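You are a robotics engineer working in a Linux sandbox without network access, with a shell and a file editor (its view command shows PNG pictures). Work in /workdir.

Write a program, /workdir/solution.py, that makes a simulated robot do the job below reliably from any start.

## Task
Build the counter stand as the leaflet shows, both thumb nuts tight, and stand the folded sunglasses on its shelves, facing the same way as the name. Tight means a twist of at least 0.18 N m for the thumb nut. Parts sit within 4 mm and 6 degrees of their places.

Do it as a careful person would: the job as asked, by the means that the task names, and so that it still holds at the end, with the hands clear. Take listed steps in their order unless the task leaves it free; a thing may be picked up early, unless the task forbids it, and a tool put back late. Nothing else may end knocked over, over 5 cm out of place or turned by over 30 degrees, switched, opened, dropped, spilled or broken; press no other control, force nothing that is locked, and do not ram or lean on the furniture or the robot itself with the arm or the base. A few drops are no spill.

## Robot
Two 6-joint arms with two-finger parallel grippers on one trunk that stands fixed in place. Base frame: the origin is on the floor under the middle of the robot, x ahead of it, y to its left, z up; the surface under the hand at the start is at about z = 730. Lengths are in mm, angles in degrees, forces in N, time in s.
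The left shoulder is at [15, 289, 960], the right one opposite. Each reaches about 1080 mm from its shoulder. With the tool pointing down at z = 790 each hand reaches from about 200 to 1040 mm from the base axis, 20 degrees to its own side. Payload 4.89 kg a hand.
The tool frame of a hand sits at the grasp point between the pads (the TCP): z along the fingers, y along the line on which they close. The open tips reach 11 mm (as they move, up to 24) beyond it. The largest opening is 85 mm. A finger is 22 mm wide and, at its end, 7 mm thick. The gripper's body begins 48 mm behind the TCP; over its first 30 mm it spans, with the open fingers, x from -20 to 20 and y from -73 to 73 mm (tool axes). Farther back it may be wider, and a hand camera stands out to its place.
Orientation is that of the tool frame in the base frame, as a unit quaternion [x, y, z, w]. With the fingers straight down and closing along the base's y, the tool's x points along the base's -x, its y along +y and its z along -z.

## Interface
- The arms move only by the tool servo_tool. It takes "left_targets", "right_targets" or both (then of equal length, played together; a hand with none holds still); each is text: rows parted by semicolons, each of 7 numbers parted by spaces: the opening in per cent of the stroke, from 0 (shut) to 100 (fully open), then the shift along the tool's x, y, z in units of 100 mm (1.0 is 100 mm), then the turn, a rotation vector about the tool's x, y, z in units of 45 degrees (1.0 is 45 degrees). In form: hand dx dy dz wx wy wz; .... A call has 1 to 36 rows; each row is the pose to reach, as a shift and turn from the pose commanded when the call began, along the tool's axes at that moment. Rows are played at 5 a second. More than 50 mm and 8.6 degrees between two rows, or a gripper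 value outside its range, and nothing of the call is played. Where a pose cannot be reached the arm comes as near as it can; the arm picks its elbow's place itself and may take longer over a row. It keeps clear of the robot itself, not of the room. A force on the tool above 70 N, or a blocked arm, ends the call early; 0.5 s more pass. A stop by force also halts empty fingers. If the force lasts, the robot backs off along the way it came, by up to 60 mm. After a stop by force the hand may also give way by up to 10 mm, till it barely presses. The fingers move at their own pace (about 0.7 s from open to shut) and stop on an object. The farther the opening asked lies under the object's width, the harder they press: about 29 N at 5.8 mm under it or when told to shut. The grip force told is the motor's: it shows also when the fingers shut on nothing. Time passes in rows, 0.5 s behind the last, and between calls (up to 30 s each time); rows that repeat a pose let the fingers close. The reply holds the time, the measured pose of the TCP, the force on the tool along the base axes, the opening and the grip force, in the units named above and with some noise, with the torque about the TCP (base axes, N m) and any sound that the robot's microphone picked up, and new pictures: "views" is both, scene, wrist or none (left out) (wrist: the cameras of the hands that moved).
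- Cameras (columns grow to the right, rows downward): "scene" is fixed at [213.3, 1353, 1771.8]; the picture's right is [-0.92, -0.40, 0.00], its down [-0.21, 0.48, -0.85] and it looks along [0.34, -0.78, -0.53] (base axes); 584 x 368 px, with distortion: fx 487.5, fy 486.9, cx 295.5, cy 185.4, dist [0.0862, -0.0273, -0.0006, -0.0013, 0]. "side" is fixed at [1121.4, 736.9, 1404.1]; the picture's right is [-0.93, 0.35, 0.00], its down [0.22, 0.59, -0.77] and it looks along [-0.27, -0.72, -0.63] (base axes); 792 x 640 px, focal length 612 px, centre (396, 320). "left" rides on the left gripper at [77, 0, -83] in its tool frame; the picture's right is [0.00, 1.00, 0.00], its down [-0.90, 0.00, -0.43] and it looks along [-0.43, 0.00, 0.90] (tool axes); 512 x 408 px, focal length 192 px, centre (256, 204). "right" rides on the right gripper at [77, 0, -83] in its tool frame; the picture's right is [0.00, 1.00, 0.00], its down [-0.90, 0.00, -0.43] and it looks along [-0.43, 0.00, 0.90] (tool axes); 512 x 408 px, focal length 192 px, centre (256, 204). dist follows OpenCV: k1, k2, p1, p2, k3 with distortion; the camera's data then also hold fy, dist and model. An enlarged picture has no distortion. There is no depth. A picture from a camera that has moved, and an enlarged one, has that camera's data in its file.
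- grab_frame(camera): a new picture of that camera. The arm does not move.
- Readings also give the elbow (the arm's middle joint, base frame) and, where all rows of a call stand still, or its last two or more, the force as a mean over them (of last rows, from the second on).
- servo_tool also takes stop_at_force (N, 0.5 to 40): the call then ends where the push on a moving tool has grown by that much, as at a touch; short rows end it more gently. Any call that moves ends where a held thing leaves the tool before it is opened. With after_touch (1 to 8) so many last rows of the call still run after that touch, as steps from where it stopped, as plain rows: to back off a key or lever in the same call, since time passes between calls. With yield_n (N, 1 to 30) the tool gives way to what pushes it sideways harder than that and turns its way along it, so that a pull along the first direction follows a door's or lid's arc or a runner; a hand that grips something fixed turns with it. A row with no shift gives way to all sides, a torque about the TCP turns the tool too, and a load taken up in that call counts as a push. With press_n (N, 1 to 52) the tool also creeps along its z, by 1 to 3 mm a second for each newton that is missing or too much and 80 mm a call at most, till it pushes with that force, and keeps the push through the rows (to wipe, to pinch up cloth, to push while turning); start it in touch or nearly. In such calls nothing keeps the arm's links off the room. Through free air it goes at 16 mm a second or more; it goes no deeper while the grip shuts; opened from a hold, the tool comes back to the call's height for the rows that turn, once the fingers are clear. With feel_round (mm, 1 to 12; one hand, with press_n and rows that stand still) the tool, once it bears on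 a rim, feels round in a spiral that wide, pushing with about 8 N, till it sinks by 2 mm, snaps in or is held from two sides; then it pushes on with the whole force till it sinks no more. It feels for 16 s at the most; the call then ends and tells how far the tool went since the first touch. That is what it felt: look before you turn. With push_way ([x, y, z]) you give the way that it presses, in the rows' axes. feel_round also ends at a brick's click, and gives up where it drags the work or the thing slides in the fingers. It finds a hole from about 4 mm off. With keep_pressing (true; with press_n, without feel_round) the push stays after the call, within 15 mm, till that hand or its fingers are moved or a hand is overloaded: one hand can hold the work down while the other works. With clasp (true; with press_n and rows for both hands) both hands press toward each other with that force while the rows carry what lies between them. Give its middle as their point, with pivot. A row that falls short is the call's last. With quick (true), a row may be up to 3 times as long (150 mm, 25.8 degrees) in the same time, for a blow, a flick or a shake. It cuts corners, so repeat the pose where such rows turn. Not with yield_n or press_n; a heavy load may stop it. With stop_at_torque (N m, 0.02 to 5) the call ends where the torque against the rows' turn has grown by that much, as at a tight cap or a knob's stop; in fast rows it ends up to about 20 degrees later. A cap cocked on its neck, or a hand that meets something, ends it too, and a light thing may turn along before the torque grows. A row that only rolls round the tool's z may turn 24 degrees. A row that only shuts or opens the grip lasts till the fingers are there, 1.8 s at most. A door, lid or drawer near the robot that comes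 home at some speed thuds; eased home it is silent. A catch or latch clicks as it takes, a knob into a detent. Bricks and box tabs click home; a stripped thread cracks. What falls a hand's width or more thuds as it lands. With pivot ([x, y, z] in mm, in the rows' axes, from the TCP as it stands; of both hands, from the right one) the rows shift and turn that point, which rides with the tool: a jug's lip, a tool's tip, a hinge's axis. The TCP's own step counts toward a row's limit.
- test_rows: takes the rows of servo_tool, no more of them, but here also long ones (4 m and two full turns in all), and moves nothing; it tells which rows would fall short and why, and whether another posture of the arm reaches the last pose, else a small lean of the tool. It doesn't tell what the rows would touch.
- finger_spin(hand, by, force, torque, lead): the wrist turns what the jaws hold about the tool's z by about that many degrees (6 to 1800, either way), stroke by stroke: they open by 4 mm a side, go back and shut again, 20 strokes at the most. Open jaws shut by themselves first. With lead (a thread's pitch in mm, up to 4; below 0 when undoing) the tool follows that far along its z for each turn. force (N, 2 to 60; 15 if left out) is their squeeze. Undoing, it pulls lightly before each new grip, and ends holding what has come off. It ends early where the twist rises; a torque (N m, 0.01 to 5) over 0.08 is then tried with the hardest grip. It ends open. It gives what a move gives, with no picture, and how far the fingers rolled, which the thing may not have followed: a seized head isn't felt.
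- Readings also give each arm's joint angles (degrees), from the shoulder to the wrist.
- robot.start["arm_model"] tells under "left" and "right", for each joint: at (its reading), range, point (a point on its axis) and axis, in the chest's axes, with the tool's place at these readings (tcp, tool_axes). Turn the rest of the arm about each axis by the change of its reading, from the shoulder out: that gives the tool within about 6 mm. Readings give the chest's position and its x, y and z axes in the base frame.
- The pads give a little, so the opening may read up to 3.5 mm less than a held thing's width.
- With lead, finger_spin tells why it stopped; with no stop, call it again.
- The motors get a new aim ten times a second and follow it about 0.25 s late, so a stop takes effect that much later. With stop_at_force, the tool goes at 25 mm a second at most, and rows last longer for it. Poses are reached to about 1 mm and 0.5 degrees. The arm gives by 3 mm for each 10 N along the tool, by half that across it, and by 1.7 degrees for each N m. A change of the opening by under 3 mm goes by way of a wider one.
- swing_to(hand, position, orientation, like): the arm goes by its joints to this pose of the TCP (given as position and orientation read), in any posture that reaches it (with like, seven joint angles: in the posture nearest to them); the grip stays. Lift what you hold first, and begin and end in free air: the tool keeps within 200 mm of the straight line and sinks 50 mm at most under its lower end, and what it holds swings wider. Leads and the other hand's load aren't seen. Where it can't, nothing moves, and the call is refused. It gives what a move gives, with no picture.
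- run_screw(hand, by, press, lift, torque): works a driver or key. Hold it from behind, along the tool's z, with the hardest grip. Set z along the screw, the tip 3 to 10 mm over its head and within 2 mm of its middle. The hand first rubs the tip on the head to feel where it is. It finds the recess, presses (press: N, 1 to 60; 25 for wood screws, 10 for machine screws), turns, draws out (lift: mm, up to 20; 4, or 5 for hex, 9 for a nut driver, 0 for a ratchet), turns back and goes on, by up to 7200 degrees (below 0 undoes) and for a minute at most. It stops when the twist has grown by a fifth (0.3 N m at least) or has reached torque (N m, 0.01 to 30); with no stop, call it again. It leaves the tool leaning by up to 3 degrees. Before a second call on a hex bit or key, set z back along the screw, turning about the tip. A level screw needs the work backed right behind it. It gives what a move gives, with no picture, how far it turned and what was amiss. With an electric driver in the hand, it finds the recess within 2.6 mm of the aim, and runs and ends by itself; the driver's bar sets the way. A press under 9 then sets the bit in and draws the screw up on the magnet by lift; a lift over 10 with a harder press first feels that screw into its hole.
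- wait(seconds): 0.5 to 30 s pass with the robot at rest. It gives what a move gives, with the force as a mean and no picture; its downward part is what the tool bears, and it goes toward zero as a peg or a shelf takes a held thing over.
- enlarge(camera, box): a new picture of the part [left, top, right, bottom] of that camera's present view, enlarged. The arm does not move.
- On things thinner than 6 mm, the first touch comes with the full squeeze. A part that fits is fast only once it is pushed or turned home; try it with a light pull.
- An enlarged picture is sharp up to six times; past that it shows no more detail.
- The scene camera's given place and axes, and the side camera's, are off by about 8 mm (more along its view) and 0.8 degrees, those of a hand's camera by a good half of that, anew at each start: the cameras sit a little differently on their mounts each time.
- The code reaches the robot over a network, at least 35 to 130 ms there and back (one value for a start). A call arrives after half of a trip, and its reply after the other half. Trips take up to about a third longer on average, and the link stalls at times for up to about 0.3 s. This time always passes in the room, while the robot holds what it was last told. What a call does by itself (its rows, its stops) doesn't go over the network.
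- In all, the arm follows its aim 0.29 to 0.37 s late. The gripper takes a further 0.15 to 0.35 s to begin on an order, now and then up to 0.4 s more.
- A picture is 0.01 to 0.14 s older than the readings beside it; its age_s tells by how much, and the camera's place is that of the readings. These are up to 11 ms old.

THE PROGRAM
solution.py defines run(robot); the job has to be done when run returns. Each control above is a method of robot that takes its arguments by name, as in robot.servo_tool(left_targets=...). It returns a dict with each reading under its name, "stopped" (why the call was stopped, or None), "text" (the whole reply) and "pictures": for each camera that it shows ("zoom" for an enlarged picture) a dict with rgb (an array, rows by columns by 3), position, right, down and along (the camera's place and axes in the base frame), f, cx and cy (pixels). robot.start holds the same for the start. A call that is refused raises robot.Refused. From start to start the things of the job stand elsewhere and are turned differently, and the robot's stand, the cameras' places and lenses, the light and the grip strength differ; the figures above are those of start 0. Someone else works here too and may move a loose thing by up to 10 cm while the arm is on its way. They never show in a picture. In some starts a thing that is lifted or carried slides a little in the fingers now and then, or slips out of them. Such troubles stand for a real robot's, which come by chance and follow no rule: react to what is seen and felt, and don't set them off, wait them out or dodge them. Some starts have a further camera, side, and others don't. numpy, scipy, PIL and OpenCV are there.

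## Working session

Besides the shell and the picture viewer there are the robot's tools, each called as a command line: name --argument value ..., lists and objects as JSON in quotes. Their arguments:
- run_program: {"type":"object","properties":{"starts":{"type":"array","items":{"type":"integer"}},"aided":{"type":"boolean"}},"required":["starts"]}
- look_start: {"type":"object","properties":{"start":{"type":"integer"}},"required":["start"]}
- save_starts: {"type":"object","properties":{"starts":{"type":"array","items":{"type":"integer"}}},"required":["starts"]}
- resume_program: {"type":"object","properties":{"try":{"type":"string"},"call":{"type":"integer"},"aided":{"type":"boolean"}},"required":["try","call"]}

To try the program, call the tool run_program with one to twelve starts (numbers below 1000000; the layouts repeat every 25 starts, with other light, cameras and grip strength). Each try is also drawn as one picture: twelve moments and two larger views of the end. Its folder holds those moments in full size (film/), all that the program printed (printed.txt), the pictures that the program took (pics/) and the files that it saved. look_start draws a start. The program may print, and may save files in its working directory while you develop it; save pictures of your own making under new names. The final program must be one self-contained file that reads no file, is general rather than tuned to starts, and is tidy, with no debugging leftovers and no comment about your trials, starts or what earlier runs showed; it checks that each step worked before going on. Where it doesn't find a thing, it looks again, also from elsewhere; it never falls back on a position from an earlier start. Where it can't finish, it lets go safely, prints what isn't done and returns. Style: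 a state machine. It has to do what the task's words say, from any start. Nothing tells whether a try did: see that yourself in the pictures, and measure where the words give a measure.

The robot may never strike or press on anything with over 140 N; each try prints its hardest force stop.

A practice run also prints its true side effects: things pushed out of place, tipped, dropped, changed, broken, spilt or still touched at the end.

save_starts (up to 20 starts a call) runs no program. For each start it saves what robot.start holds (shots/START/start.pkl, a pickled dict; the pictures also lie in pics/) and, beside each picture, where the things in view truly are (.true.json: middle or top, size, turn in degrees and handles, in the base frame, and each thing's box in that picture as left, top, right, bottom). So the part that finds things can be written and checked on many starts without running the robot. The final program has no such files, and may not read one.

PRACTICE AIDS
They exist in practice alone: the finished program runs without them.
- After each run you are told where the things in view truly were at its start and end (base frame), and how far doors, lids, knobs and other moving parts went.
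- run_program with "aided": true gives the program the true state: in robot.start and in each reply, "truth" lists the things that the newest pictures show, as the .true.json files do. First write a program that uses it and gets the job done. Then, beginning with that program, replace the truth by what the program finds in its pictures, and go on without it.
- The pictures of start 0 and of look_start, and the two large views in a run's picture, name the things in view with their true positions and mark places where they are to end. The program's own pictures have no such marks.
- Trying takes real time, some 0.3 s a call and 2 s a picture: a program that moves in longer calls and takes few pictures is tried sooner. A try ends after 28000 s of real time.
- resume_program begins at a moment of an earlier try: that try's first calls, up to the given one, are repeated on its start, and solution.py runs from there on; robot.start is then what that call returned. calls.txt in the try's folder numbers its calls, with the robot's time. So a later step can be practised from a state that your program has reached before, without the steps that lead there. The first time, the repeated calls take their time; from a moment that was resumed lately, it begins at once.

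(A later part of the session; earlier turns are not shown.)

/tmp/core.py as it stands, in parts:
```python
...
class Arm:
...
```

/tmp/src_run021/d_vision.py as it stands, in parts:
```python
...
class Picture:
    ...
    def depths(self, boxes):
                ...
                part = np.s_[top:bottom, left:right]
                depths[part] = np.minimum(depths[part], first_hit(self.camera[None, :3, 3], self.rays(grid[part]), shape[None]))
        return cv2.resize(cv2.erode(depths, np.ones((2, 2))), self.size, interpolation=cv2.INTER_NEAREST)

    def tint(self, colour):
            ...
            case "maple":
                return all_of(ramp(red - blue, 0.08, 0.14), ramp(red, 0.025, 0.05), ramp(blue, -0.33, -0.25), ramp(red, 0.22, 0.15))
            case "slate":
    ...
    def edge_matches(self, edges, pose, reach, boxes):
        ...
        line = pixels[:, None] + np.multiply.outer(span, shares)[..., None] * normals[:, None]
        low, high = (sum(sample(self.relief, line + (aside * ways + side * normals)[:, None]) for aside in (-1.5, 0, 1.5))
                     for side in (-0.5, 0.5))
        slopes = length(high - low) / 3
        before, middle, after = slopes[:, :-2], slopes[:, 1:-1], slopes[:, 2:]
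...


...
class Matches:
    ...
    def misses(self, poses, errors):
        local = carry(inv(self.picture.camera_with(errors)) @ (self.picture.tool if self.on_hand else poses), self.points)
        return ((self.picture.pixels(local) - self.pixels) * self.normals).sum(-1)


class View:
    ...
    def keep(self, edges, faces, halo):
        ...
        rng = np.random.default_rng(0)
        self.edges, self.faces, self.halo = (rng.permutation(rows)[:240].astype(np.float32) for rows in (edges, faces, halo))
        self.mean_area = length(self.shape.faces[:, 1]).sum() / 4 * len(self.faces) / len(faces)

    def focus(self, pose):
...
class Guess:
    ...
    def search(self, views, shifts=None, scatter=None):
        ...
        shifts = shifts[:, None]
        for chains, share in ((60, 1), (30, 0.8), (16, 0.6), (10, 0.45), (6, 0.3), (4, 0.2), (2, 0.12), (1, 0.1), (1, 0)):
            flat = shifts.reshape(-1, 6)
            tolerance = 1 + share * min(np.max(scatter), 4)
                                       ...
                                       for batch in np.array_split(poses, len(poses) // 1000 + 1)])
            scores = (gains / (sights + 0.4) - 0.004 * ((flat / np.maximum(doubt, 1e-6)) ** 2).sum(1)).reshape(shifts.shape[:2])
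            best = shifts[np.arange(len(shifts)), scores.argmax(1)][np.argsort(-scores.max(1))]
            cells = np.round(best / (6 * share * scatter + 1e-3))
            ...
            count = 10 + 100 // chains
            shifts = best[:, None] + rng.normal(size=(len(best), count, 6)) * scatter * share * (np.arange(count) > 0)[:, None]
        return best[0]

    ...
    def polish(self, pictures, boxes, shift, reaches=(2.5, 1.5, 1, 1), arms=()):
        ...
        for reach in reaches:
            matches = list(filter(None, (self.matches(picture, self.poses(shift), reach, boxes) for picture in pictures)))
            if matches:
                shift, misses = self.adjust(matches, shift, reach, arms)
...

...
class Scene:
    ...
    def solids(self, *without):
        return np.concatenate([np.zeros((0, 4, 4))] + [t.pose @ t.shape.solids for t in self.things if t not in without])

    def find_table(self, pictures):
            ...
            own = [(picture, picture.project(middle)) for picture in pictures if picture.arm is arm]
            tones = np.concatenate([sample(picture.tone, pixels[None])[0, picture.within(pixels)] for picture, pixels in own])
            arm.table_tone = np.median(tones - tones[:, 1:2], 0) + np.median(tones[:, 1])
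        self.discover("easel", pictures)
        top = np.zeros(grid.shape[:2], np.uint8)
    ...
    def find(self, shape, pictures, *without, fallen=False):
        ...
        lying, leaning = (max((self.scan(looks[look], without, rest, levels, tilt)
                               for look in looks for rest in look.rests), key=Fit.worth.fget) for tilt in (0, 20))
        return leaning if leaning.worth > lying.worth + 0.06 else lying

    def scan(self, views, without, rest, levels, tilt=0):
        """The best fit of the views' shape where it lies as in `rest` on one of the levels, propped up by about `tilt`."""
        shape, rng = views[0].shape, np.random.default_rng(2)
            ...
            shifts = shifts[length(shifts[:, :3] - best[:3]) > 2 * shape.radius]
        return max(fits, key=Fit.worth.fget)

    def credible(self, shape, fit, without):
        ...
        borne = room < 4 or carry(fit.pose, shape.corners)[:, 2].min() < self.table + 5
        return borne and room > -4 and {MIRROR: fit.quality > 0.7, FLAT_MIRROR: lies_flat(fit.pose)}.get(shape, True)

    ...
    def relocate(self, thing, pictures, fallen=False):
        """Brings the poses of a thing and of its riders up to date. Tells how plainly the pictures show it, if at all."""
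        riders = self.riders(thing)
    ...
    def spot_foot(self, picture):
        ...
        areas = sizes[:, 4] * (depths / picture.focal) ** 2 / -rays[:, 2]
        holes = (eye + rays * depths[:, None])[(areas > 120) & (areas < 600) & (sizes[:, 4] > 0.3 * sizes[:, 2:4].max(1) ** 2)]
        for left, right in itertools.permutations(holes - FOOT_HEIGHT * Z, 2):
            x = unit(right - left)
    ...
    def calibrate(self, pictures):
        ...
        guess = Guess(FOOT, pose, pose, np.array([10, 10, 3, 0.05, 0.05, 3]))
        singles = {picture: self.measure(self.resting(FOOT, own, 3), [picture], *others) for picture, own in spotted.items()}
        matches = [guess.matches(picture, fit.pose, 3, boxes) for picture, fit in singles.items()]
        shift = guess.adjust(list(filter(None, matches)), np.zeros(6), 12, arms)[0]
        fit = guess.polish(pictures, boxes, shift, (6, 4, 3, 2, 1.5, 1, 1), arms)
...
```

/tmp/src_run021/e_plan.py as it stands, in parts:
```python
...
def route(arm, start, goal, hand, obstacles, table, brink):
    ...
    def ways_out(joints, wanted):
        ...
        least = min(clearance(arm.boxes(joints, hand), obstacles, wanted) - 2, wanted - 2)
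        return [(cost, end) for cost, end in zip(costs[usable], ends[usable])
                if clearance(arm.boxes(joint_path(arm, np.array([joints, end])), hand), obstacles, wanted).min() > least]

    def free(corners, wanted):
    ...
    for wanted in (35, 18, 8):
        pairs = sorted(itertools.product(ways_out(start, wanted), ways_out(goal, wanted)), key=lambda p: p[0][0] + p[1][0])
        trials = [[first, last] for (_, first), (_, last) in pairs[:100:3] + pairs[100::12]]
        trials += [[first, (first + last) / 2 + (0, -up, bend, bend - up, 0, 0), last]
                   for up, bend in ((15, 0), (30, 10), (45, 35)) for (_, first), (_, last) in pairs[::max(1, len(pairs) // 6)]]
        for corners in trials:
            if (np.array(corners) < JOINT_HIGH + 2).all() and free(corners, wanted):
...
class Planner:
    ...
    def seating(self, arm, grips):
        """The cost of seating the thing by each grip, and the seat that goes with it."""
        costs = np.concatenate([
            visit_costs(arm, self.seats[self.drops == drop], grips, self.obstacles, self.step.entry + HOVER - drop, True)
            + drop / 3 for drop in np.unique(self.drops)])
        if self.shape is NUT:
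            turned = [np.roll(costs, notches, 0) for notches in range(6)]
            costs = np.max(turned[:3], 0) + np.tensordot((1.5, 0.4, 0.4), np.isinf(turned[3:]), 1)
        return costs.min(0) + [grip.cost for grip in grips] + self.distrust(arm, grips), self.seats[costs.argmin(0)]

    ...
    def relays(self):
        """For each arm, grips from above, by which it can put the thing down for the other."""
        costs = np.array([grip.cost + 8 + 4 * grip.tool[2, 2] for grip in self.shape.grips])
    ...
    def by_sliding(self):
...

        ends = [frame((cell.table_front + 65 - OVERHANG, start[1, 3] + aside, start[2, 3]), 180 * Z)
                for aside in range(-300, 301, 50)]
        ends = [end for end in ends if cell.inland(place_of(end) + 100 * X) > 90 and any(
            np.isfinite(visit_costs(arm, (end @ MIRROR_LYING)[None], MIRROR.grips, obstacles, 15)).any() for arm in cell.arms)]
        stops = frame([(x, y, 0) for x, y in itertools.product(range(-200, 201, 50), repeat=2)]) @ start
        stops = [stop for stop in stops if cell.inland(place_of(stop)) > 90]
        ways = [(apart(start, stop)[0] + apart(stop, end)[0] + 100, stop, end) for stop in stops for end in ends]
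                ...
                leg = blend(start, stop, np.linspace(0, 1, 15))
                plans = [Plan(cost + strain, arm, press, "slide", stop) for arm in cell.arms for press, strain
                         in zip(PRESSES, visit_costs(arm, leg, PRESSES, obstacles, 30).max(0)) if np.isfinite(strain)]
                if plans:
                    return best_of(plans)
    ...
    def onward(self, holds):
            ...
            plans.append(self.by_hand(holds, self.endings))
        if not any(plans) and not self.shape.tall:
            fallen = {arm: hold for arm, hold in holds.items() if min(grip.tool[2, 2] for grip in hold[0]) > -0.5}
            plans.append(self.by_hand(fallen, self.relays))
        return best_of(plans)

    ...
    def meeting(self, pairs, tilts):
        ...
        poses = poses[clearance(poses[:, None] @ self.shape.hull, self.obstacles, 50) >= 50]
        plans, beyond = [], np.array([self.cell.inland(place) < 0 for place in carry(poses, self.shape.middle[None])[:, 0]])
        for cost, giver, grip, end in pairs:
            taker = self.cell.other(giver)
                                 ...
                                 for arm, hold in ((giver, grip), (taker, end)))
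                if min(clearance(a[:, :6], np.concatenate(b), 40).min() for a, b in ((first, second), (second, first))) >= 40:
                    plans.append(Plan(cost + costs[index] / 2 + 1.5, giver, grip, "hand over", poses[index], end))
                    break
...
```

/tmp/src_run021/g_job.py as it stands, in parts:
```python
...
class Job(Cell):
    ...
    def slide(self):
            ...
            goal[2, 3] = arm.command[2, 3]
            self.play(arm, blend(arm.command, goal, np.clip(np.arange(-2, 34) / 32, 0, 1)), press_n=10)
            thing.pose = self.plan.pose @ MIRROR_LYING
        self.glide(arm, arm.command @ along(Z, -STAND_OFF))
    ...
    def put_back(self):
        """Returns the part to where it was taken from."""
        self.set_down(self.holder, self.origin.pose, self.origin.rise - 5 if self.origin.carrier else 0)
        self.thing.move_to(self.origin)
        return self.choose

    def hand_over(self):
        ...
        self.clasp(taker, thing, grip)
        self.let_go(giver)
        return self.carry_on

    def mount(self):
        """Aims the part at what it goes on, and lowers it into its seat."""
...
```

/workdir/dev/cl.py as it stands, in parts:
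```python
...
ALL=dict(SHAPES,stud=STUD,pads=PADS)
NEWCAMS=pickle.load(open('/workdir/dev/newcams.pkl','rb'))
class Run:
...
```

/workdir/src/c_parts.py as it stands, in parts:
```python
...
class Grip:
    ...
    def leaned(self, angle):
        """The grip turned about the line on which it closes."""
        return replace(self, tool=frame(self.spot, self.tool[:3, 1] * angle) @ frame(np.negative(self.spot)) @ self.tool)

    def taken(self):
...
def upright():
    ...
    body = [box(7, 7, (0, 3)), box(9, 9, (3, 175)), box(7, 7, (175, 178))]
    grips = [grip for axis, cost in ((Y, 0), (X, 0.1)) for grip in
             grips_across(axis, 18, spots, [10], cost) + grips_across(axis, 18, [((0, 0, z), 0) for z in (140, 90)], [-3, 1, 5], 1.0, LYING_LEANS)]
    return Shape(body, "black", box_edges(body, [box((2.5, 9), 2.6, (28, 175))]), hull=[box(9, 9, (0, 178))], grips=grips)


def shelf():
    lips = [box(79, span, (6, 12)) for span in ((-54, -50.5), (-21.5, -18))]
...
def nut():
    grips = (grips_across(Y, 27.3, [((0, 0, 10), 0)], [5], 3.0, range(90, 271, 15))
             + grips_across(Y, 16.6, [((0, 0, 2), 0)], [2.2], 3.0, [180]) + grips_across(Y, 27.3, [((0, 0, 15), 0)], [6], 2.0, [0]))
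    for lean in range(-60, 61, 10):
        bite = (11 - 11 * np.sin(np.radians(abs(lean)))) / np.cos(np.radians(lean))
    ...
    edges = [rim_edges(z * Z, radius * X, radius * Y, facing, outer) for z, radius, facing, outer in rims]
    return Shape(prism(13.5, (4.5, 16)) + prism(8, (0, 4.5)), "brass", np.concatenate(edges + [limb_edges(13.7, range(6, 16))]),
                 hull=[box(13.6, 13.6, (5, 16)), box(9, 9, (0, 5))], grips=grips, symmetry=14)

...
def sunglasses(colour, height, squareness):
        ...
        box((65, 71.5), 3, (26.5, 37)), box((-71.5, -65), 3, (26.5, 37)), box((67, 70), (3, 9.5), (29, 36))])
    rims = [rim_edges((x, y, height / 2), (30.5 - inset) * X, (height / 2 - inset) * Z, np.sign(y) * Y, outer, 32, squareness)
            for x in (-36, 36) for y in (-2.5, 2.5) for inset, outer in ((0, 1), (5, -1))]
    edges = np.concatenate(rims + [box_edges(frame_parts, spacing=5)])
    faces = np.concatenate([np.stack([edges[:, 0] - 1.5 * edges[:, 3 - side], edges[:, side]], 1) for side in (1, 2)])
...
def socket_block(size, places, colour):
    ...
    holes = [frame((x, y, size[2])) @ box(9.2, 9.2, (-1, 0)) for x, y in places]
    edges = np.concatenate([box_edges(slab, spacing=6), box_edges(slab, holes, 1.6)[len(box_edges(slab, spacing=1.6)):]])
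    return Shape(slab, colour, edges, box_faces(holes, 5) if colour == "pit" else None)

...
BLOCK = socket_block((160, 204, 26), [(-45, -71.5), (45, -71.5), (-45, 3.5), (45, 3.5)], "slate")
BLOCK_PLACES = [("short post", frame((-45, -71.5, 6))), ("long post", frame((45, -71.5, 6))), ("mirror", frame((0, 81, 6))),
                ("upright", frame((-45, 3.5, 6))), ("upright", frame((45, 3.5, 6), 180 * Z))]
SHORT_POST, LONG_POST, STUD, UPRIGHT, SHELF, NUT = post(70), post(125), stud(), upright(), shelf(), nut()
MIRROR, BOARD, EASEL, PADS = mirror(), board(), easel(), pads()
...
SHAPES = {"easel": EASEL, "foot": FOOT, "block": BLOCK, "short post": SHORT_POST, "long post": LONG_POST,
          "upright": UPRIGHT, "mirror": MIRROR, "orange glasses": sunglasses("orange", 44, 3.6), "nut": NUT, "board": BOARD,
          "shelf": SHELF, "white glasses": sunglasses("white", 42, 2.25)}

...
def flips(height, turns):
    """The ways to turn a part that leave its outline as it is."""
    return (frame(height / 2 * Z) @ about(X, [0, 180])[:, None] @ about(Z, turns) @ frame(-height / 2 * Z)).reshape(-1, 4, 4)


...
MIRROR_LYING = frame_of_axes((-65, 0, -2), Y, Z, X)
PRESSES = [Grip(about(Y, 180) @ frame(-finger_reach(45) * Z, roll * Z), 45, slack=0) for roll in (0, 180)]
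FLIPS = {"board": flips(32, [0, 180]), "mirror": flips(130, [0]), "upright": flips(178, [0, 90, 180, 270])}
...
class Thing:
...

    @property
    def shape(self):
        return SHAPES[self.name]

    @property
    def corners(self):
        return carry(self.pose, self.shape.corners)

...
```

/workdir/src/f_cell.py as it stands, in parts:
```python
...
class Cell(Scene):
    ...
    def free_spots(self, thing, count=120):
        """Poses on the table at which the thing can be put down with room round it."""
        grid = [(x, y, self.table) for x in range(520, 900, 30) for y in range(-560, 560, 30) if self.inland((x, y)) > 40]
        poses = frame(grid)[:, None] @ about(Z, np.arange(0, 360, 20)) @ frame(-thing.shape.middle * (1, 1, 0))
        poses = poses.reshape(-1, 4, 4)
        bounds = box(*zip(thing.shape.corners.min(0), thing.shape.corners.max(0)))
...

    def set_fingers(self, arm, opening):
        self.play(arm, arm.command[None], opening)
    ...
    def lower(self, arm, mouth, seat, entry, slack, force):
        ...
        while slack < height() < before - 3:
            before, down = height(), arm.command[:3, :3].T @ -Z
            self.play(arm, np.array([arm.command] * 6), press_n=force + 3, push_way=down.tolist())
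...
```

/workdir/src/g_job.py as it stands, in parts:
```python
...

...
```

```bash
cd /workdir && cat > /tmp/e2.py <<'EOF'
import sys; sys.path.insert(0,'/workdir/dev')
from ed import sub
sub('src/d_vision.py',('''    @property
    def plausible(self):''','''    @property
    def merit(self):
        """Like the worth, for the choice among fits to the same pictures."""
        return self.agreement * self.sight / (self.sight + 1)

    @property
    def plausible(self):'''),
('''for rest in look.rests), key=Fit.worth.fget) for tilt in (0, 20))
        return leaning if leaning.worth > lying.worth + 0.06 else lying''','''for rest in look.rests), key=Fit.merit.fget) for tilt in (0, 20))
        return leaning if leaning.merit > lying.merit + 0.06 else lying'''),
('''        return max(fits, key=Fit.worth.fget)''','''        return max(fits, key=Fit.merit.fget)'''),
('''        return borne and room > -4 and {MIRROR: fit.quality > 0.7, FLAT_MIRROR: lies_flat(fit.pose)}.get(shape, True)''',
'''        if shape is FLAT_MIRROR:
            return borne and room > -11 and lies_flat(fit.pose)
        return borne and room > -4 and (shape is not MIRROR or fit.quality > 0.7)'''))
sub('src/c_parts.py',('frame(-finger_reach(45) * Z, roll * Z), 45, slack=0)','frame(-finger_reach(75) * Z, roll * Z), 75, slack=0)'))
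EOF
python3 /tmp/e2.py && ./build.sh && cd dev && python3 cl.py 021_start11 '[64]' 1 2 0 && cat > /tmp/p1.py <<'EOF'
import sys; sys.path.insert(0,'/workdir/dev')
from t6 import *
c=cell_of('021_start11',66); m=c.named('mirror')[0]; m.carrier=None; m.rise=15
print(m.pose, upper_face(m.pose), c.foot.pose[:3,3], turn_of(c.foot.pose))
for t in c.things: print(t.name,t.pose[:3,3].round(), round(float(clearance(m.hull,t.hull,200)),1))
P=Planner(c,m,STEPS[8]); print(P.by_sliding())
for a in c.arms: print(a.name,visit_costs(a,upper_face(m.pose)[None],PRESSES,c.obstacles(m),30), a.solve(upper_face(m.pose)@tools_of(PRESSES))[1])
EOF
python3 /tmp/p1.py
```

```text
import 2.4
import 2.4
[[ -0.69  -0.29  -0.66 956.06]
 [  0.69  -0.03  -0.72 145.06]
 [  0.19  -0.96   0.22 737.79]
 [  0.     0.     0.     1.  ]] [[ -0.67   0.74   0.   913.29]
 [ -0.74  -0.67   0.    98.28]
 [  0.     0.     1.   754.19]
 [  0.     0.     0.     1.  ]] [811.42 -32.18 730.16] [  0.05   0.   -83.37]
easel [1000.  272.  730.] 4.7
block [745. 318. 730.] 86.6
short post [795.  55. 738.] 38.2
long post [ 816. -120.  738.] 146.7
mirror [956. 145. 738.] -4.0
upright [852.  35. 738.] 11.7
upright [866. -87. 738.] 88.0
orange glasses [646.  99. 730.] 167.1
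nut [630. -73. 730.] 200.0
nut [ 641. -305.  730.] 200.0
board [ 984. -289.  730.] 200.0
shelf [ 845. -414.  730.] 200.0
shelf [1063.  -93.  730.] 124.6
white glasses [ 692. -140.  730.] 193.6
foot [811. -32. 730.] -2.2
None
left [[inf inf]] [8.78 8.78]
right [[inf inf]] [-12. -12.]
```

View /tmp/m.png

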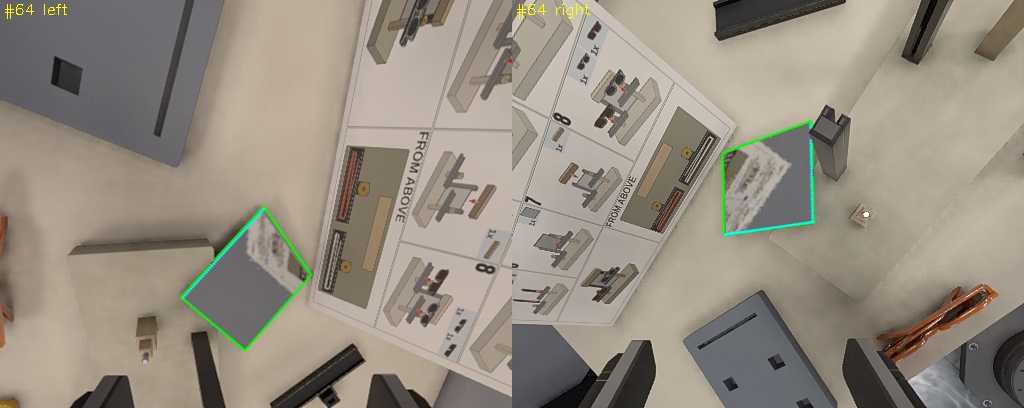

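```bash
cd /workdir && cat > /tmp/e3.py <<'EOF'
import sys; sys.path.insert(0,'/workdir/dev')
from ed import sub
sub('src/c_parts.py',('''PRESSES = [Grip(about(Y, 180) @ frame(-finger_reach(75) * Z, roll * Z), 75, slack=0) for roll in (0, 180)]
''','''PRESSES = [Grip(about(Z, roll) @ about(Y, 180 + lean) @ along(Z, -finger_reach(75) - abs(lean) / 5), 75, abs(lean) / 15, slack=0)
           for roll in range(0, 360, 45) for lean in (0, -25, 25)]
'''))
sub('src/e_plan.py',('''        ends = [frame((cell.table_front + 65''','''        def usable(arm, faces, presses):
            costs = visit_costs(arm, faces, presses, obstacles, 30).max(0) + [press.cost for press in presses]
            return cheapest(presses, costs, len(presses))

        openings = {arm: presses for arm in cell.arms if (presses := usable(arm, face[None], PRESSES)[0])}
        ends = [frame((cell.table_front + 65'''),
('''                plans = [Plan(cost + strain, arm, press, "slide", stop) for arm in cell.arms for press, strain
                         in zip(PRESSES, visit_costs(arm, leg, PRESSES, obstacles, 30).max(0)) if np.isfinite(strain)]
''','''                plans = [Plan(cost + strain, arm, press, "slide", stop) for arm, presses in openings.items()
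                         for press, strain in zip(*usable(arm, leg, presses))]
'''),
('''        if not any(plans) and not self.shape.tall:
            fallen = {arm: hold for arm, hold in holds.items() if min(grip.tool[2, 2] for grip in hold[0]) > -0.5}
            plans.append(self.by_hand(fallen, self.relays))
''','''        if not any(plans) and not self.thing.carrier:
            awkward = {arm: hold for arm, hold in holds.items()
                       if self.shape.tall or min(grip.tool[2, 2] for grip in hold[0]) > -0.5}
            plans.append(self.by_hand(awkward, self.relays))
'''),
('''"""For each arm, grips from above, by which it can put the thing down for the other."""''','''"""For each arm, grips from above, by which it can pass the thing on to the other."""'''))
sub('src/g_job.py',('''            self.play(arm, blend(arm.command, goal, np.clip(np.arange(-2, 34) / 32, 0, 1)), press_n=10)
''','''            self.press(arm, blend(arm.command, goal, np.clip(np.arange(-2, 34) / 32, 0, 1)), 10)
'''),
('''        """Returns the part to where it was taken from."""
        self.set_down(self.holder, self.origin.pose, self.origin.rise - 5 if self.origin.carrier else 0)
        self.thing.move_to(self.origin)
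''','''        """Returns the part to where it was taken from or, if that is out of reach, to a free spot on the table."""
        arm, thing = self.holder, self.thing
        poses = np.concatenate([[self.origin.pose], self.free_spots(thing)])
        costs = visit_costs(arm, poses, [arm.grip], self.obstacles(thing), self.origin.rise, True)[:, 0]
        place = self.origin if np.isfinite(costs[0]) or np.isinf(costs).all() else Thing(thing.name, poses[costs.argmin()])
        self.set_down(arm, place.pose, place.rise - 5 if place.carrier else 0)
        thing.move_to(place)
'''),
('''        self.let_go(giver)
        return self.carry_on
''','''        self.let_go(giver)
        self.rounds += 1
        return self.carry_on if self.rounds < ROUNDS else self.give_up
'''))
sub('src/f_cell.py',('''            before, down = height(), arm.command[:3, :3].T @ -Z
            self.play(arm, np.array([arm.command] * 6), press_n=force + 3, push_way=down.tolist())
''','''            before = height()
            self.press(arm, np.array([arm.command] * 6), force + 3)
'''),
('''    def set_fingers(self, arm, opening):''','''    def press(self, arm, tools, force):
        """Plays tool frames while pushing straight down."""
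        self.play(arm, tools, press_n=force, push_way=(-arm.command[2, :3]).tolist())

    def set_fingers(self, arm, opening):'''))
EOF
python3 /tmp/e3.py && ./build.sh && cd dev && time python3 /tmp/p1.py | tail -6 | cut -c1-400
```

```text
shelf [1063.  -93.  730.] 124.6
white glasses [ 692. -140.  730.] 193.6
foot [811. -32. 730.] -2.2
None
left [[ inf  inf  inf  inf 0.49  inf  inf  inf  inf  inf  inf  inf  inf  inf  inf  inf  inf 0.49  inf  inf  inf  inf  inf  inf]] [  8.78 -12.    27.72   8.78  29.32 -12.     8.78  43.52 -12.     8.78  42.7  -12.     8.78  27.72 -12.     8.78 -12.    29.32   8.78 -12.    21.63   4.77 -12.     5.3 ]
right [[inf inf inf inf inf inf inf inf inf inf inf inf inf inf inf inf inf inf inf inf inf inf inf inf]] [-12.   -12.    14.7  -12.   -12.   -12.   -12.   -12.   -12.   -12.    10.68 -12.   -12.    17.35 -12.   -12.   -12.   -12.   -12.   -12.   -12.   -12.   -12.    10.68]
real	0m6.751s
user	0m6.786s
sys	0m0.180s
```

```bash
cd /workdir && awk 'length>120{print FILENAME":"FNR": "$0}' src/*.py | cut -c5-200 | wc -l; awk 'length>120{print FILENAME":"FNR":"length}' src/*.py | tr '\n' ' '; which black ruff flake8 pyflakes pycodestyle; python3 -c "import black" ; python3 -c "import pyflakes"
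```

```text
40
src/c_parts.py:23:121 src/c_parts.py:170:147 src/c_parts.py:171:122 src/c_parts.py:185:132 src/c_parts.py:191:128 src/c_parts.py:218:126 src/c_parts.py:235:121 src/c_parts.py:257:124 src/c_parts.py:263:124 src/c_parts.py:278:125 src/c_parts.py:293:129 src/d_vision.py:88:128 src/d_vision.py:99:132 src/d_vision.py:159:122 src/d_vision.py:187:122 src/d_vision.py:207:125 src/d_vision.py:295:122 src/d_vision.py:301:128 src/d_vision.py:306:127 src/d_vision.py:338:122 src/d_vision.py:384:121 src/d_vision.py:392:126 src/d_vision.py:443:123 src/d_vision.py:504:122 src/d_vision.py:540:127 src/d_vision.py:577:125 src/e_plan.py:73:121 src/e_plan.py:80:123 src/e_plan.py:83:127 src/e_plan.py:176:121 src/e_plan.py:257:127 src/e_plan.py:332:124 src/e_plan.py:341:126 src/f_cell.py:28:122 src/g_job.py:41:123 src/g_job.py:66:125 src/g_job.py:86:132 src/g_job.py:109:121 src/g_job.py:191:123 src/g_job.py:296:124 which: no black in (/usr/local/sbin:/usr/local/bin:/usr/sbin:/usr/bin:/sbin:/bin)
which: no ruff in (/usr/local/sbin:/usr/local/bin:/usr/sbin:/usr/bin:/sbin:/bin)
which: no flake8 in (/usr/local/sbin:/usr/local/bin:/usr/sbin:/usr/bin:/sbin:/bin)
which: no pyflakes in (/usr/local/sbin:/usr/local/bin:/usr/sbin:/usr/bin:/sbin:/bin)
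which: no pycodestyle in (/usr/local/sbin:/usr/local/bin:/usr/sbin:/usr/bin:/sbin:/bin)
Traceback (most recent call last):
  File "<string>", line 1, in <module>
    import black
ModuleNotFoundError: No module named 'black'
Traceback (most recent call last):
  File "<string>", line 1, in <module>
    import pyflakes
ModuleNotFoundError: No module named 'pyflakes'
```

```bash
cd /workdir && cp solution.py /tmp/before_wrap.py && cat > /tmp/e4.py <<'EOF'
import sys; sys.path.insert(0,'/workdir/dev')
from ed import sub
sub('src/c_parts.py',
('''        return replace(self, tool=frame(self.spot, self.tool[:3, 1] * angle) @ frame(np.negative(self.spot)) @ self.tool)
''','''        turn = frame(self.spot, self.tool[:3, 1] * angle) @ frame(np.negative(self.spot))
        return replace(self, tool=turn @ self.tool)
'''),
('''    grips = [grip for axis, cost in ((Y, 0), (X, 0.1)) for grip in
             grips_across(axis, 18, spots, [10], cost) + grips_across(axis, 18, [((0, 0, z), 0) for z in (140, 90)], [-3, 1, 5], 1.0, LYING_LEANS)]
    return Shape(body, "black", box_edges(body, [box((2.5, 9), 2.6, (28, 175))]), hull=[box(9, 9, (0, 178))], grips=grips)
''','''    grips = [grip for axis, cost in ((Y, 0), (X, 0.1)) for grip in
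             grips_across(axis, 18, spots, [10], cost)
             + grips_across(axis, 18, [((0, 0, z), 0) for z in (140, 90)], [-3, 1, 5], 1.0, LYING_LEANS)]
    groove = box((2.5, 9), 2.6, (28, 175))
    return Shape(body, "black", box_edges(body, [groove]), hull=[box(9, 9, (0, 178))], grips=grips)
'''),
('''[2.2], 3.0, [180]) + grips_across(Y, 27.3,''','''[2.2], 3.0, [180])
             + grips_across(Y, 27.3,'''),
('''    return Shape(prism(13.5, (4.5, 16)) + prism(8, (0, 4.5)), "brass", np.concatenate(edges + [limb_edges(13.7, range(6, 16))]),
''','''    edges.append(limb_edges(13.7, range(6, 16)))
    return Shape(prism(13.5, (4.5, 16)) + prism(8, (0, 4.5)), "brass", np.concatenate(edges),
'''),
('''    rims = [rim_edges((x, y, height / 2), (30.5 - inset) * X, (height / 2 - inset) * Z, np.sign(y) * Y, outer, 32, squareness)
''','''    rims = [rim_edges((x, y, height / 2), (30.5 - inset) * X, (height / 2 - inset) * Z, np.sign(y) * Y,
                      outer, 32, squareness)
'''),
('''    edges = np.concatenate([box_edges(slab, spacing=6), box_edges(slab, holes, 1.6)[len(box_edges(slab, spacing=1.6)):]])
''','''    mouths = box_edges(slab, holes, 1.6)[len(box_edges(slab, spacing=1.6)):]
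    edges = np.concatenate([box_edges(slab, spacing=6), mouths])
'''),
('''BLOCK_PLACES = [("short post", frame((-45, -71.5, 6))), ("long post", frame((45, -71.5, 6))), ("mirror", frame((0, 81, 6))),
''','''BLOCK_PLACES = [("short post", frame((-45, -71.5, 6))), ("long post", frame((45, -71.5, 6))),
                ("mirror", frame((0, 81, 6))),
'''),
('''"orange glasses": sunglasses("orange", 44, 3.6), "nut": NUT, "board": BOARD,
          "shelf": SHELF,''','''"orange glasses": sunglasses("orange", 44, 3.6), "nut": NUT,
          "board": BOARD, "shelf": SHELF,'''),
('''    return (frame(height / 2 * Z) @ about(X, [0, 180])[:, None] @ about(Z, turns) @ frame(-height / 2 * Z)).reshape(-1, 4, 4)
''','''    middle = along(Z, height / 2)
    return (middle @ about(X, [0, 180])[:, None] @ about(Z, turns) @ inv(middle)).reshape(-1, 4, 4)
'''),
('''along(Z, -finger_reach(75) - abs(lean) / 5), 75, abs(lean) / 15, slack=0)
           for roll''','''along(Z, -finger_reach(75) - abs(lean) / 5),
                width=75, cost=abs(lean) / 15, slack=0) for roll'''))
sub('src/d_vision.py',
('''                depths[part] = np.minimum(depths[part], first_hit(self.camera[None, :3, 3], self.rays(grid[part]), shape[None]))
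''','''                hits = first_hit(self.camera[None, :3, 3], self.rays(grid[part]), shape[None])
                depths[part] = np.minimum(depths[part], hits)
'''),
('''ramp(red, 0.025, 0.05), ramp(blue, -0.33, -0.25), ramp(red, 0.22, 0.15))''','''ramp(red, 0.025, 0.05), ramp(red, 0.22, 0.15),
                              ramp(blue, -0.33, -0.25))'''),
('''        low, high = (sum(sample(self.relief, line + (aside * ways + side * normals)[:, None]) for aside in (-1.5, 0, 1.5))
                     for side in (-0.5, 0.5))
''','''        low, high = (sum(sample(self.relief, line + (aside * ways + side * normals)[:, None])
                         for aside in (-1.5, 0, 1.5)) for side in (-0.5, 0.5))
'''),
('''        local = carry(inv(self.picture.camera_with(errors)) @ (self.picture.tool if self.on_hand else poses), self.points)
''','''        poses = self.picture.tool if self.on_hand else poses
        local = carry(inv(self.picture.camera_with(errors)) @ poses, self.points)
'''),
('''        self.edges, self.faces, self.halo = (rng.permutation(rows)[:240].astype(np.float32) for rows in (edges, faces, halo))
''','''        self.edges, self.faces, self.halo = (rng.permutation(rows)[:240].astype(np.float32)
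                                             for rows in (edges, faces, halo))
'''),
('''        for chains, share in ((60, 1), (30, 0.8), (16, 0.6), (10, 0.45), (6, 0.3), (4, 0.2), (2, 0.12), (1, 0.1), (1, 0)):
''','''        for chains, share in zip((60, 30, 16, 10, 6, 4, 2, 1, 1), (1, 0.8, 0.6, 0.45, 0.3, 0.2, 0.12, 0.1, 0)):
'''),
('''            scores = (gains / (sights + 0.4) - 0.004 * ((flat / np.maximum(doubt, 1e-6)) ** 2).sum(1)).reshape(shifts.shape[:2])
''','''            strains = ((flat / np.maximum(doubt, 1e-6)) ** 2).sum(1)
            scores = (gains / (sights + 0.4) - 0.004 * strains).reshape(shifts.shape[:2])
'''),
('''            shifts = best[:, None] + rng.normal(size=(len(best), count, 6)) * scatter * share * (np.arange(count) > 0)[:, None]
''','''            steps = rng.normal(size=(len(best), count, 6)) * scatter * share
            shifts = best[:, None] + steps * (np.arange(count) > 0)[:, None]
'''),
('''            matches = list(filter(None, (self.matches(picture, self.poses(shift), reach, boxes) for picture in pictures)))
''','''            pose = self.poses(shift)
            matches = list(filter(None, (self.matches(picture, pose, reach, boxes) for picture in pictures)))
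'''),
('''        return np.concatenate([np.zeros((0, 4, 4))] + [t.pose @ t.shape.solids for t in self.things if t not in without])
''','''        solids = [thing.pose @ thing.shape.solids for thing in self.things if thing not in without]
        return np.concatenate([np.zeros((0, 4, 4)), *solids])
'''),
('''            tones = np.concatenate([sample(picture.tone, pixels[None])[0, picture.within(pixels)] for picture, pixels in own])
''','''            tones = np.concatenate([sample(picture.tone, pixels[None])[0, picture.within(pixels)]
                                    for picture, pixels in own])
'''),
('''"""The best fit of the views' shape where it lies as in `rest` on one of the levels, propped up by about `tilt`."""''','''"""The best fit of the views' shape, lying as in `rest` on one of the levels, propped up by about `tilt`."""'''),
('''"""Brings the poses of a thing and of its riders up to date. Tells how plainly the pictures show it, if at all."""''','''"""Updates the poses of a thing and of its riders. Tells how plainly the pictures show it, if at all."""'''),
('''        holes = (eye + rays * depths[:, None])[(areas > 120) & (areas < 600) & (sizes[:, 4] > 0.3 * sizes[:, 2:4].max(1) ** 2)]
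''','''        compact = sizes[:, 4] > 0.3 * sizes[:, 2:4].max(1) ** 2
        holes = (eye + rays * depths[:, None])[(areas > 120) & (areas < 600) & compact]
'''),
('''        singles = {picture: self.measure(self.resting(FOOT, own, 3), [picture], *others) for picture, own in spotted.items()}
''','''        singles = {picture: self.measure(self.resting(FOOT, own, 3), [picture], *others)
                   for picture, own in spotted.items()}
'''))
sub('src/e_plan.py',
('''        return [(cost, end) for cost, end in zip(costs[usable], ends[usable])
                if clearance(arm.boxes(joint_path(arm, np.array([joints, end])), hand), obstacles, wanted).min() > least]
''','''        legs = [joint_path(arm, np.array([joints, end])) for end in ends[usable]]
        return [(cost, leg[-1]) for cost, leg in zip(costs[usable], legs)
                if clearance(arm.boxes(leg, hand), obstacles, wanted).min() > least]
'''),
('''        pairs = sorted(itertools.product(ways_out(start, wanted), ways_out(goal, wanted)), key=lambda p: p[0][0] + p[1][0])
''','''        pairs = sorted(itertools.product(ways_out(start, wanted), ways_out(goal, wanted)),
                       key=lambda pair: pair[0][0] + pair[1][0])
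'''),
('''(45, 35)) for (_, first), (_, last) in pairs[::''','''(45, 35))
                   for (_, first), (_, last) in pairs[::'''),
('''        return costs.min(0) + [grip.cost for grip in grips] + self.distrust(arm, grips), self.seats[costs.argmin(0)]''','''        return costs.min(0) + [grip.cost for grip in grips] + self.distrust(arm, grips), self.seats[costs.argmin(0)]'''),
('''        costs = np.concatenate([
            visit_costs(arm, self.seats[self.drops == drop], grips, self.obstacles, self.step.entry + HOVER - drop, True)
            + drop / 3 for drop in np.unique(self.drops)])
''','''        rise = self.step.entry + HOVER
        costs = np.concatenate([
            visit_costs(arm, self.seats[self.drops == drop], grips, self.obstacles, rise - drop, True) + drop / 3
            for drop in np.unique(self.drops)])
'''),
('''            np.isfinite(visit_costs(arm, (end @ MIRROR_LYING)[None], MIRROR.grips, obstacles, 15)).any() for arm in cell.arms)]
''','''            np.isfinite(visit_costs(arm, (end @ MIRROR_LYING)[None], MIRROR.grips, obstacles, 15)).any()
            for arm in cell.arms)]
'''),
('''        plans, beyond = [], np.array([self.cell.inland(place) < 0 for place in carry(poses, self.shape.middle[None])[:, 0]])
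''','''        beyond = np.array([self.cell.inland(place) < 0 for place in carry(poses, self.shape.middle[None])[:, 0]])
        plans = []
'''),
('''                if min(clearance(a[:, :6], np.concatenate(b), 40).min() for a, b in ((first, second), (second, first))) >= 40:
''','''                if all(clearance(one[:, :6], np.concatenate(other), 40).min() >= 40
                       for one, other in ((first, second), (second, first))):
'''))
sub('src/f_cell.py',
('''        grid = [(x, y, self.table) for x in range(520, 900, 30) for y in range(-560, 560, 30) if self.inland((x, y)) > 40]
''','''        grid = [(x, y, self.table) for x in range(520, 900, 30) for y in range(-560, 560, 30)
                if self.inland((x, y)) > 40]
'''))
sub('src/g_job.py',
('''        return np.hypot(x, y) < 6 and abs(z) < height and length(turn_of(misses)).min() < (15 if thing.shape is NUT else 7)
''','''        square = length(turn_of(misses)).min() < (15 if thing.shape is NUT else 7)
        return np.hypot(x, y) < 6 and abs(z) < height and square
'''),
('''            for slants, distance in (((10, 0, 20), 230), ((40, 30), 260), ((25, 10), 170), ((40, 30), 260), ((25, 10), 170)):
''','''            for slants, distance in [((10, 0, 20), 230)] + 2 * [((40, 30), 260), ((25, 10), 170)]:
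'''),
('''            if self.sits(things[0], self.step) and not things[0].unsure and (things[0].shape is not NUT or things[0] in self.tight):
                self.done[self.step], self.rounds, self.setbacks = things[0], 0, []
                continue
            if things[0].shape is BOARD and things[0].unsure:
                self.thing = things[0]
                return self.identify
''','''            first = things[0]
            if self.sits(first, self.step) and not first.unsure and (first.shape is not NUT or first in self.tight):
                self.done[self.step], self.rounds, self.setbacks = first, 0, []
                continue
            if first.shape is BOARD and first.unsure:
                self.thing = first
                return self.identify
'''),
('''            faces = np.concatenate([(thing.pose @ turns[likely])[:, :3, :3] @ mark.inward for mark in MARKS[thing.name]])
''','''            poses = thing.pose @ turns[likely]
            faces = np.concatenate([poses[:, :3, :3] @ mark.inward for mark in MARKS[thing.name]])
'''),
('''        place = self.origin if np.isfinite(costs[0]) or np.isinf(costs).all() else Thing(thing.name, poses[costs.argmin()])
''','''        elsewhere = np.isinf(costs[0]) and np.isfinite(costs).any()
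        place = Thing(thing.name, poses[costs.argmin()]) if elsewhere else self.origin
'''),
('''        pictures = self.view(np.concatenate([thing.corners for thing in self.done.values()]), (45, 55, 35), (360, 440, 520))
''','''        corners = np.concatenate([thing.corners for thing in self.done.values()])
        pictures = self.view(corners, (45, 55, 35), (360, 440, 520))
'''))
EOF
python3 /tmp/e4.py && awk 'length>120{print FILENAME":"FNR":"length}' src/*.py; ./build.sh dev/log.py && cd dev && (python3 fake.py '[23,18]' > /tmp/f1.txt 2>&1 & python3 fake.py '[24,17]' 'shelf' > /tmp/f2.txt 2>&1; wait; cat /tmp/f1.txt /tmp/f2.txt | cut -c1-400)
```

```text
import 1.5
23 done 12 t 749 calls 328 pics 98 cpu 46 [] {} []
18 done 12 t 787 calls 345 pics 102 cpu 54 [] {} []
import 1.6
24 done 12 t 806 calls 345 pics 100 cpu 47 ['171 mount: the shelf slipped out of the hand', '171 recover shelf', '174 search shelf'] {10: 669} []
17 done 12 t 844 calls 389 pics 100 cpu 53 ['171 mount: the shelf slipped out of the hand', '171 recover shelf', '173 search shelf'] {} []
```

run_program --starts '[98,123,101,103,106,110,113,115,116,119]' --aided true

```text
start 98: the program ran to its end; ended at 1138 s after 576 calls; force stops 0; side effects: none; picture: runs/022_start98/film.png
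truly, at the start (base frame, mm): concrete foot middle [833.0, -170.0, 748.0], turned -95.0 degrees; short maple post middle [767.0, 176.0, 787.0], turned -87.0 degrees; small shelf middle [692.0, -604.0, 740.0], turned 84.0 degrees; sample sunglasses middle [679.0, -42.0, 752.0], turned -122.0 degrees; long maple post middle [772.0, 86.0, 814.0], turned -87.0 degrees; small shelf middle [760.0, -449.0, 740.0], turned -14.0 degrees; sample sunglasses middle [710.0, -282.0, 751.0], turned -83.0 degrees; grooved upright middle [841.0, 180.0, 825.0], turned -87.0 degrees; grooved upright middle [847.0, 90.0, 825.0], turned 93.0 degrees; mirror panel middle [922.0, 140.0, 801.0], turned -87.0 degrees; name board middle [1044.0, -300.0, 746.0], turned 177.0 degrees; thumb nut middle [1002.0, -523.0, 738.0], turned 41.0 degrees; thumb nut middle [642.0, -252.0, 738.0], turned -82.0 degrees; white sample sunglasses left temple middle [718.0, -277.0, 756.0], turned to 88.0 degrees (shut 88.0, open 0.0); white sample sunglasses right temple middle [724.0, -284.0, 756.0], turned to 87.6 degrees (shut 88.0, open 0.0)
truly, at the end (base frame, mm): concrete foot middle [833.0, -170.0, 748.0], turned -95.0 degrees; short maple post middle [834.0, -81.0, 789.0], turned -95.0 degrees; small shelf middle [795.0, -254.0, 873.0], turned -95.0 degrees; sample sunglasses middle [792.0, -77.0, 835.0], turned -94.0 degrees; long maple post middle [817.0, -256.0, 816.0], turned 175.0 degrees; small shelf middle [813.0, -79.0, 818.0], turned -95.0 degrees; sample sunglasses middle [775.0, -253.0, 889.0], turned -96.0 degrees; grooved upright middle [886.0, -112.0, 827.0], turned -95.0 degrees; grooved upright middle [875.0, -235.0, 827.0], turned 85.0 degrees; mirror panel middle [881.0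, -173.0, 831.0], turned -95.0 degrees; name board middle [881.0, -173.0, 920.0], turned -96.0 degrees; thumb nut middle [815.0, -255.0, 891.0], turned 158.0 degrees; thumb nut middle [833.0, -81.0, 836.0], turned 164.0 degrees; white sample sunglasses right temple middle [788.0, -258.0, 895.0], turned to 87.6 degrees (shut 88.0, open 0.0); white sample sunglasses left temple middle [784.0, -250.0, 894.0], turned to 88.0 degrees (shut 88.0, open 0.0)
truly, parts that move: white sample sunglasses left temple turns from 88 (shut) to 0 (open) degrees: 88 at the start, 88 to 88 on the way, 88 at the end; white sample sunglasses right temple turns from 88 (shut) to 0 (open) degrees: 87.6 at the start, 87.5 to 87.6 on the way, 87.6 at the end; orange sample sunglasses left temple turns from 88 (shut) to 0 (open) degrees: 88 at the start, 88 to 88 on the way, 88 at the end; orange sample sunglasses right temple turns from 88 (shut) to 0 (open) degrees: 87.6 at the start, 87.6 to 88 on the way, 87.6 at the end
 -0.6] | true [-0.3  1.1 -0.4] yaw 1 tilt 0
     #123 measure board q0.90 a0.63 s1.89 shift [-0.1  0.2  0.1] [ 0.2 -0.1 -0.1] | true [0.2 0.4 0.1] yaw -0 tilt 0
     #124 measure orange glasses q0.76 a0.45 s1.52 shift [-0.4  0.4  0. ] [1.7 0.3 0.2] | true [-0.4  0.3 -0.4] yaw 0 tilt 2
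     #125 measure white glasses q0.73 a0.53 s1.64 shift [-0.8 -0.4  0. ] [-0.3  0.3  0.3] | true [ 0.2 -1.  -0.7] yaw -1 tilt 2
The stand is built and the sunglasses stand on it.
                                                                                                                                                                                                                                                                                                                                                                                                                                                                                                                                                                                                                                                                                                                                                                                                                                                                                                                                                                                                                                                                                                                                                                                                                                                                                                                                                                                                                                                                                                                                                                                                                                                                                                                                                                                                                                                                                                                                                                                                                                                                                
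t=1138 done 12/12 rss 209 cpu 174

start 123: the program ran to its end; ended at 1108 s after 579 calls; force stops 0; side effects: none; picture: runs/022_start123/film.png
truly, at the start (base frame, mm): concrete foot middle [833.0, -170.0, 748.0], turned -95.0 degrees; short maple post middle [767.0, 176.0, 787.0], turned -87.0 degrees; small shelf middle [692.0, -604.0, 740.0], turned 84.0 degrees; sample sunglasses middle [679.0, -42.0, 752.0], turned -122.0 degrees; long maple post middle [772.0, 86.0, 814.0], turned -87.0 degrees; small shelf middle [760.0, -449.0, 740.0], turned -14.0 degrees; sample sunglasses middle [710.0, -282.0, 751.0], turned -83.0 degrees; grooved upright middle [841.0, 180.0, 825.0], turned -87.0 degrees; grooved upright middle [847.0, 90.0, 825.0], turned 93.0 degrees; mirror panel middle [922.0, 140.0, 801.0], turned -87.0 degrees; name board middle [1044.0, -300.0, 746.0], turned 177.0 degrees; thumb nut middle [1002.0, -523.0, 738.0], turned 41.0 degrees; thumb nut middle [642.0, -252.0, 738.0], turned -82.0 degrees; white sample sunglasses left temple middle [718.0, -277.0, 756.0], turned to 88.0 degrees (shut 88.0, open 0.0); white sample sunglasses right temple middle [724.0, -284.0, 756.0], turned to 87.6 degrees (shut 88.0, open 0.0); orange sample sunglasses left temple middle [688.0, -44.0, 757.0], turned to 88.0 degrees (shut 88.0, open 0.0)
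truly, at the end (base frame, mm): concrete foot middle [833.0, -170.0, 748.0], turned -95.0 degrees; short maple post middle [834.0, -81.0, 789.0], turned -95.0 degrees; small shelf middle [795.0, -255.0, 873.0], turned -94.0 degrees; sample sunglasses middle [792.0, -77.0, 835.0], turned -96.0 degrees; long maple post middle [817.0, -256.0, 816.0], turned 175.0 degrees; small shelf middle [813.0, -79.0, 818.0], turned -96.0 degrees; sample sunglasses middle [775.0, -253.0, 889.0], turned -94.0 degrees; grooved upright middle [886.0, -112.0, 827.0], turned -95.0 degrees; grooved upright middle [875.0, -236.0, 827.0], turned 85.0 degrees; mirror panel middle [880.0, -173.0, 831.0], turned -95.0 degrees; name board middle [881.0, -173.0, 920.0], turned -96.0 degrees; thumb nut middle [815.0, -256.0, 891.0], turned 158.0 degrees; thumb nut middle [833.0, -81.0, 836.0], turned -49.0 degrees; white sample sunglasses right temple middle [789.0, -258.0, 895.0], turned to 87.6 degrees (shut 88.0, open 0.0); white sample sunglasses left temple middle [784.0, -250.0, 894.0], turned to 88.0 degrees (shut 88.0, open 0.0)
truly, parts that move: white sample sunglasses left temple turns from 88 (shut) to 0 (open) degrees: 88 at the start, 88 to 88 on the way, 88 at the end; white sample sunglasses right temple turns from 88 (shut) to 0 (open) degrees: 87.6 at the start, 87.5 to 87.6 on the way, 87.6 at the end; orange sample sunglasses left temple turns from 88 (shut) to 0 (open) degrees: 88 at the start, 88 to 88 on the way, 88 at the end; orange sample sunglasses right temple turns from 88 (shut) to 0 (open) degrees: 87.6 at the start, 87.6 to 88 on the way, 87.6 at the end
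 -0. -0.] | true [-0.3  1.2  0.5] yaw 0 tilt 0
     #125 measure board q0.93 a0.79 s1.70 shift [ 0.5 -0.2  0.9] [ 0.2 -0.1  0. ] | true [0.2 0.7 0. ] yaw -0 tilt 0
     #126 measure orange glasses q0.78 a0.54 s1.55 shift [0.4 0.5 0.6] [0.6 0.8 0.2] | true [-0.1  0.8 -0.5] yaw -0 tilt 2
     #127 measure white glasses q0.81 a0.45 s1.59 shift [ 0.3 -0.4 -0.1] [ 0.1 -0.1  0.3] | true [-0.2 -0.1 -1.1] yaw 0 tilt 1
The stand is built and the sunglasses stand on it.
                                                                                                                                                                                                                                                                                                                                                                                                                                                                                                                                                                                                                                                                                                                                                                                                                                                                                                                                                                                                                                                                                                                                                                                                                                                                                                                                                                                                                                                                                                                                                                                                                                                                                                                                                                                                                                                                                                                                                                                                               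                                                                 
t=1107 done 12/12 rss 208 cpu 175

start 101: the program ran to its end; ended at 1930 s after 988 calls; force stops 0; side effects: none; picture: runs/022_start101/film.png
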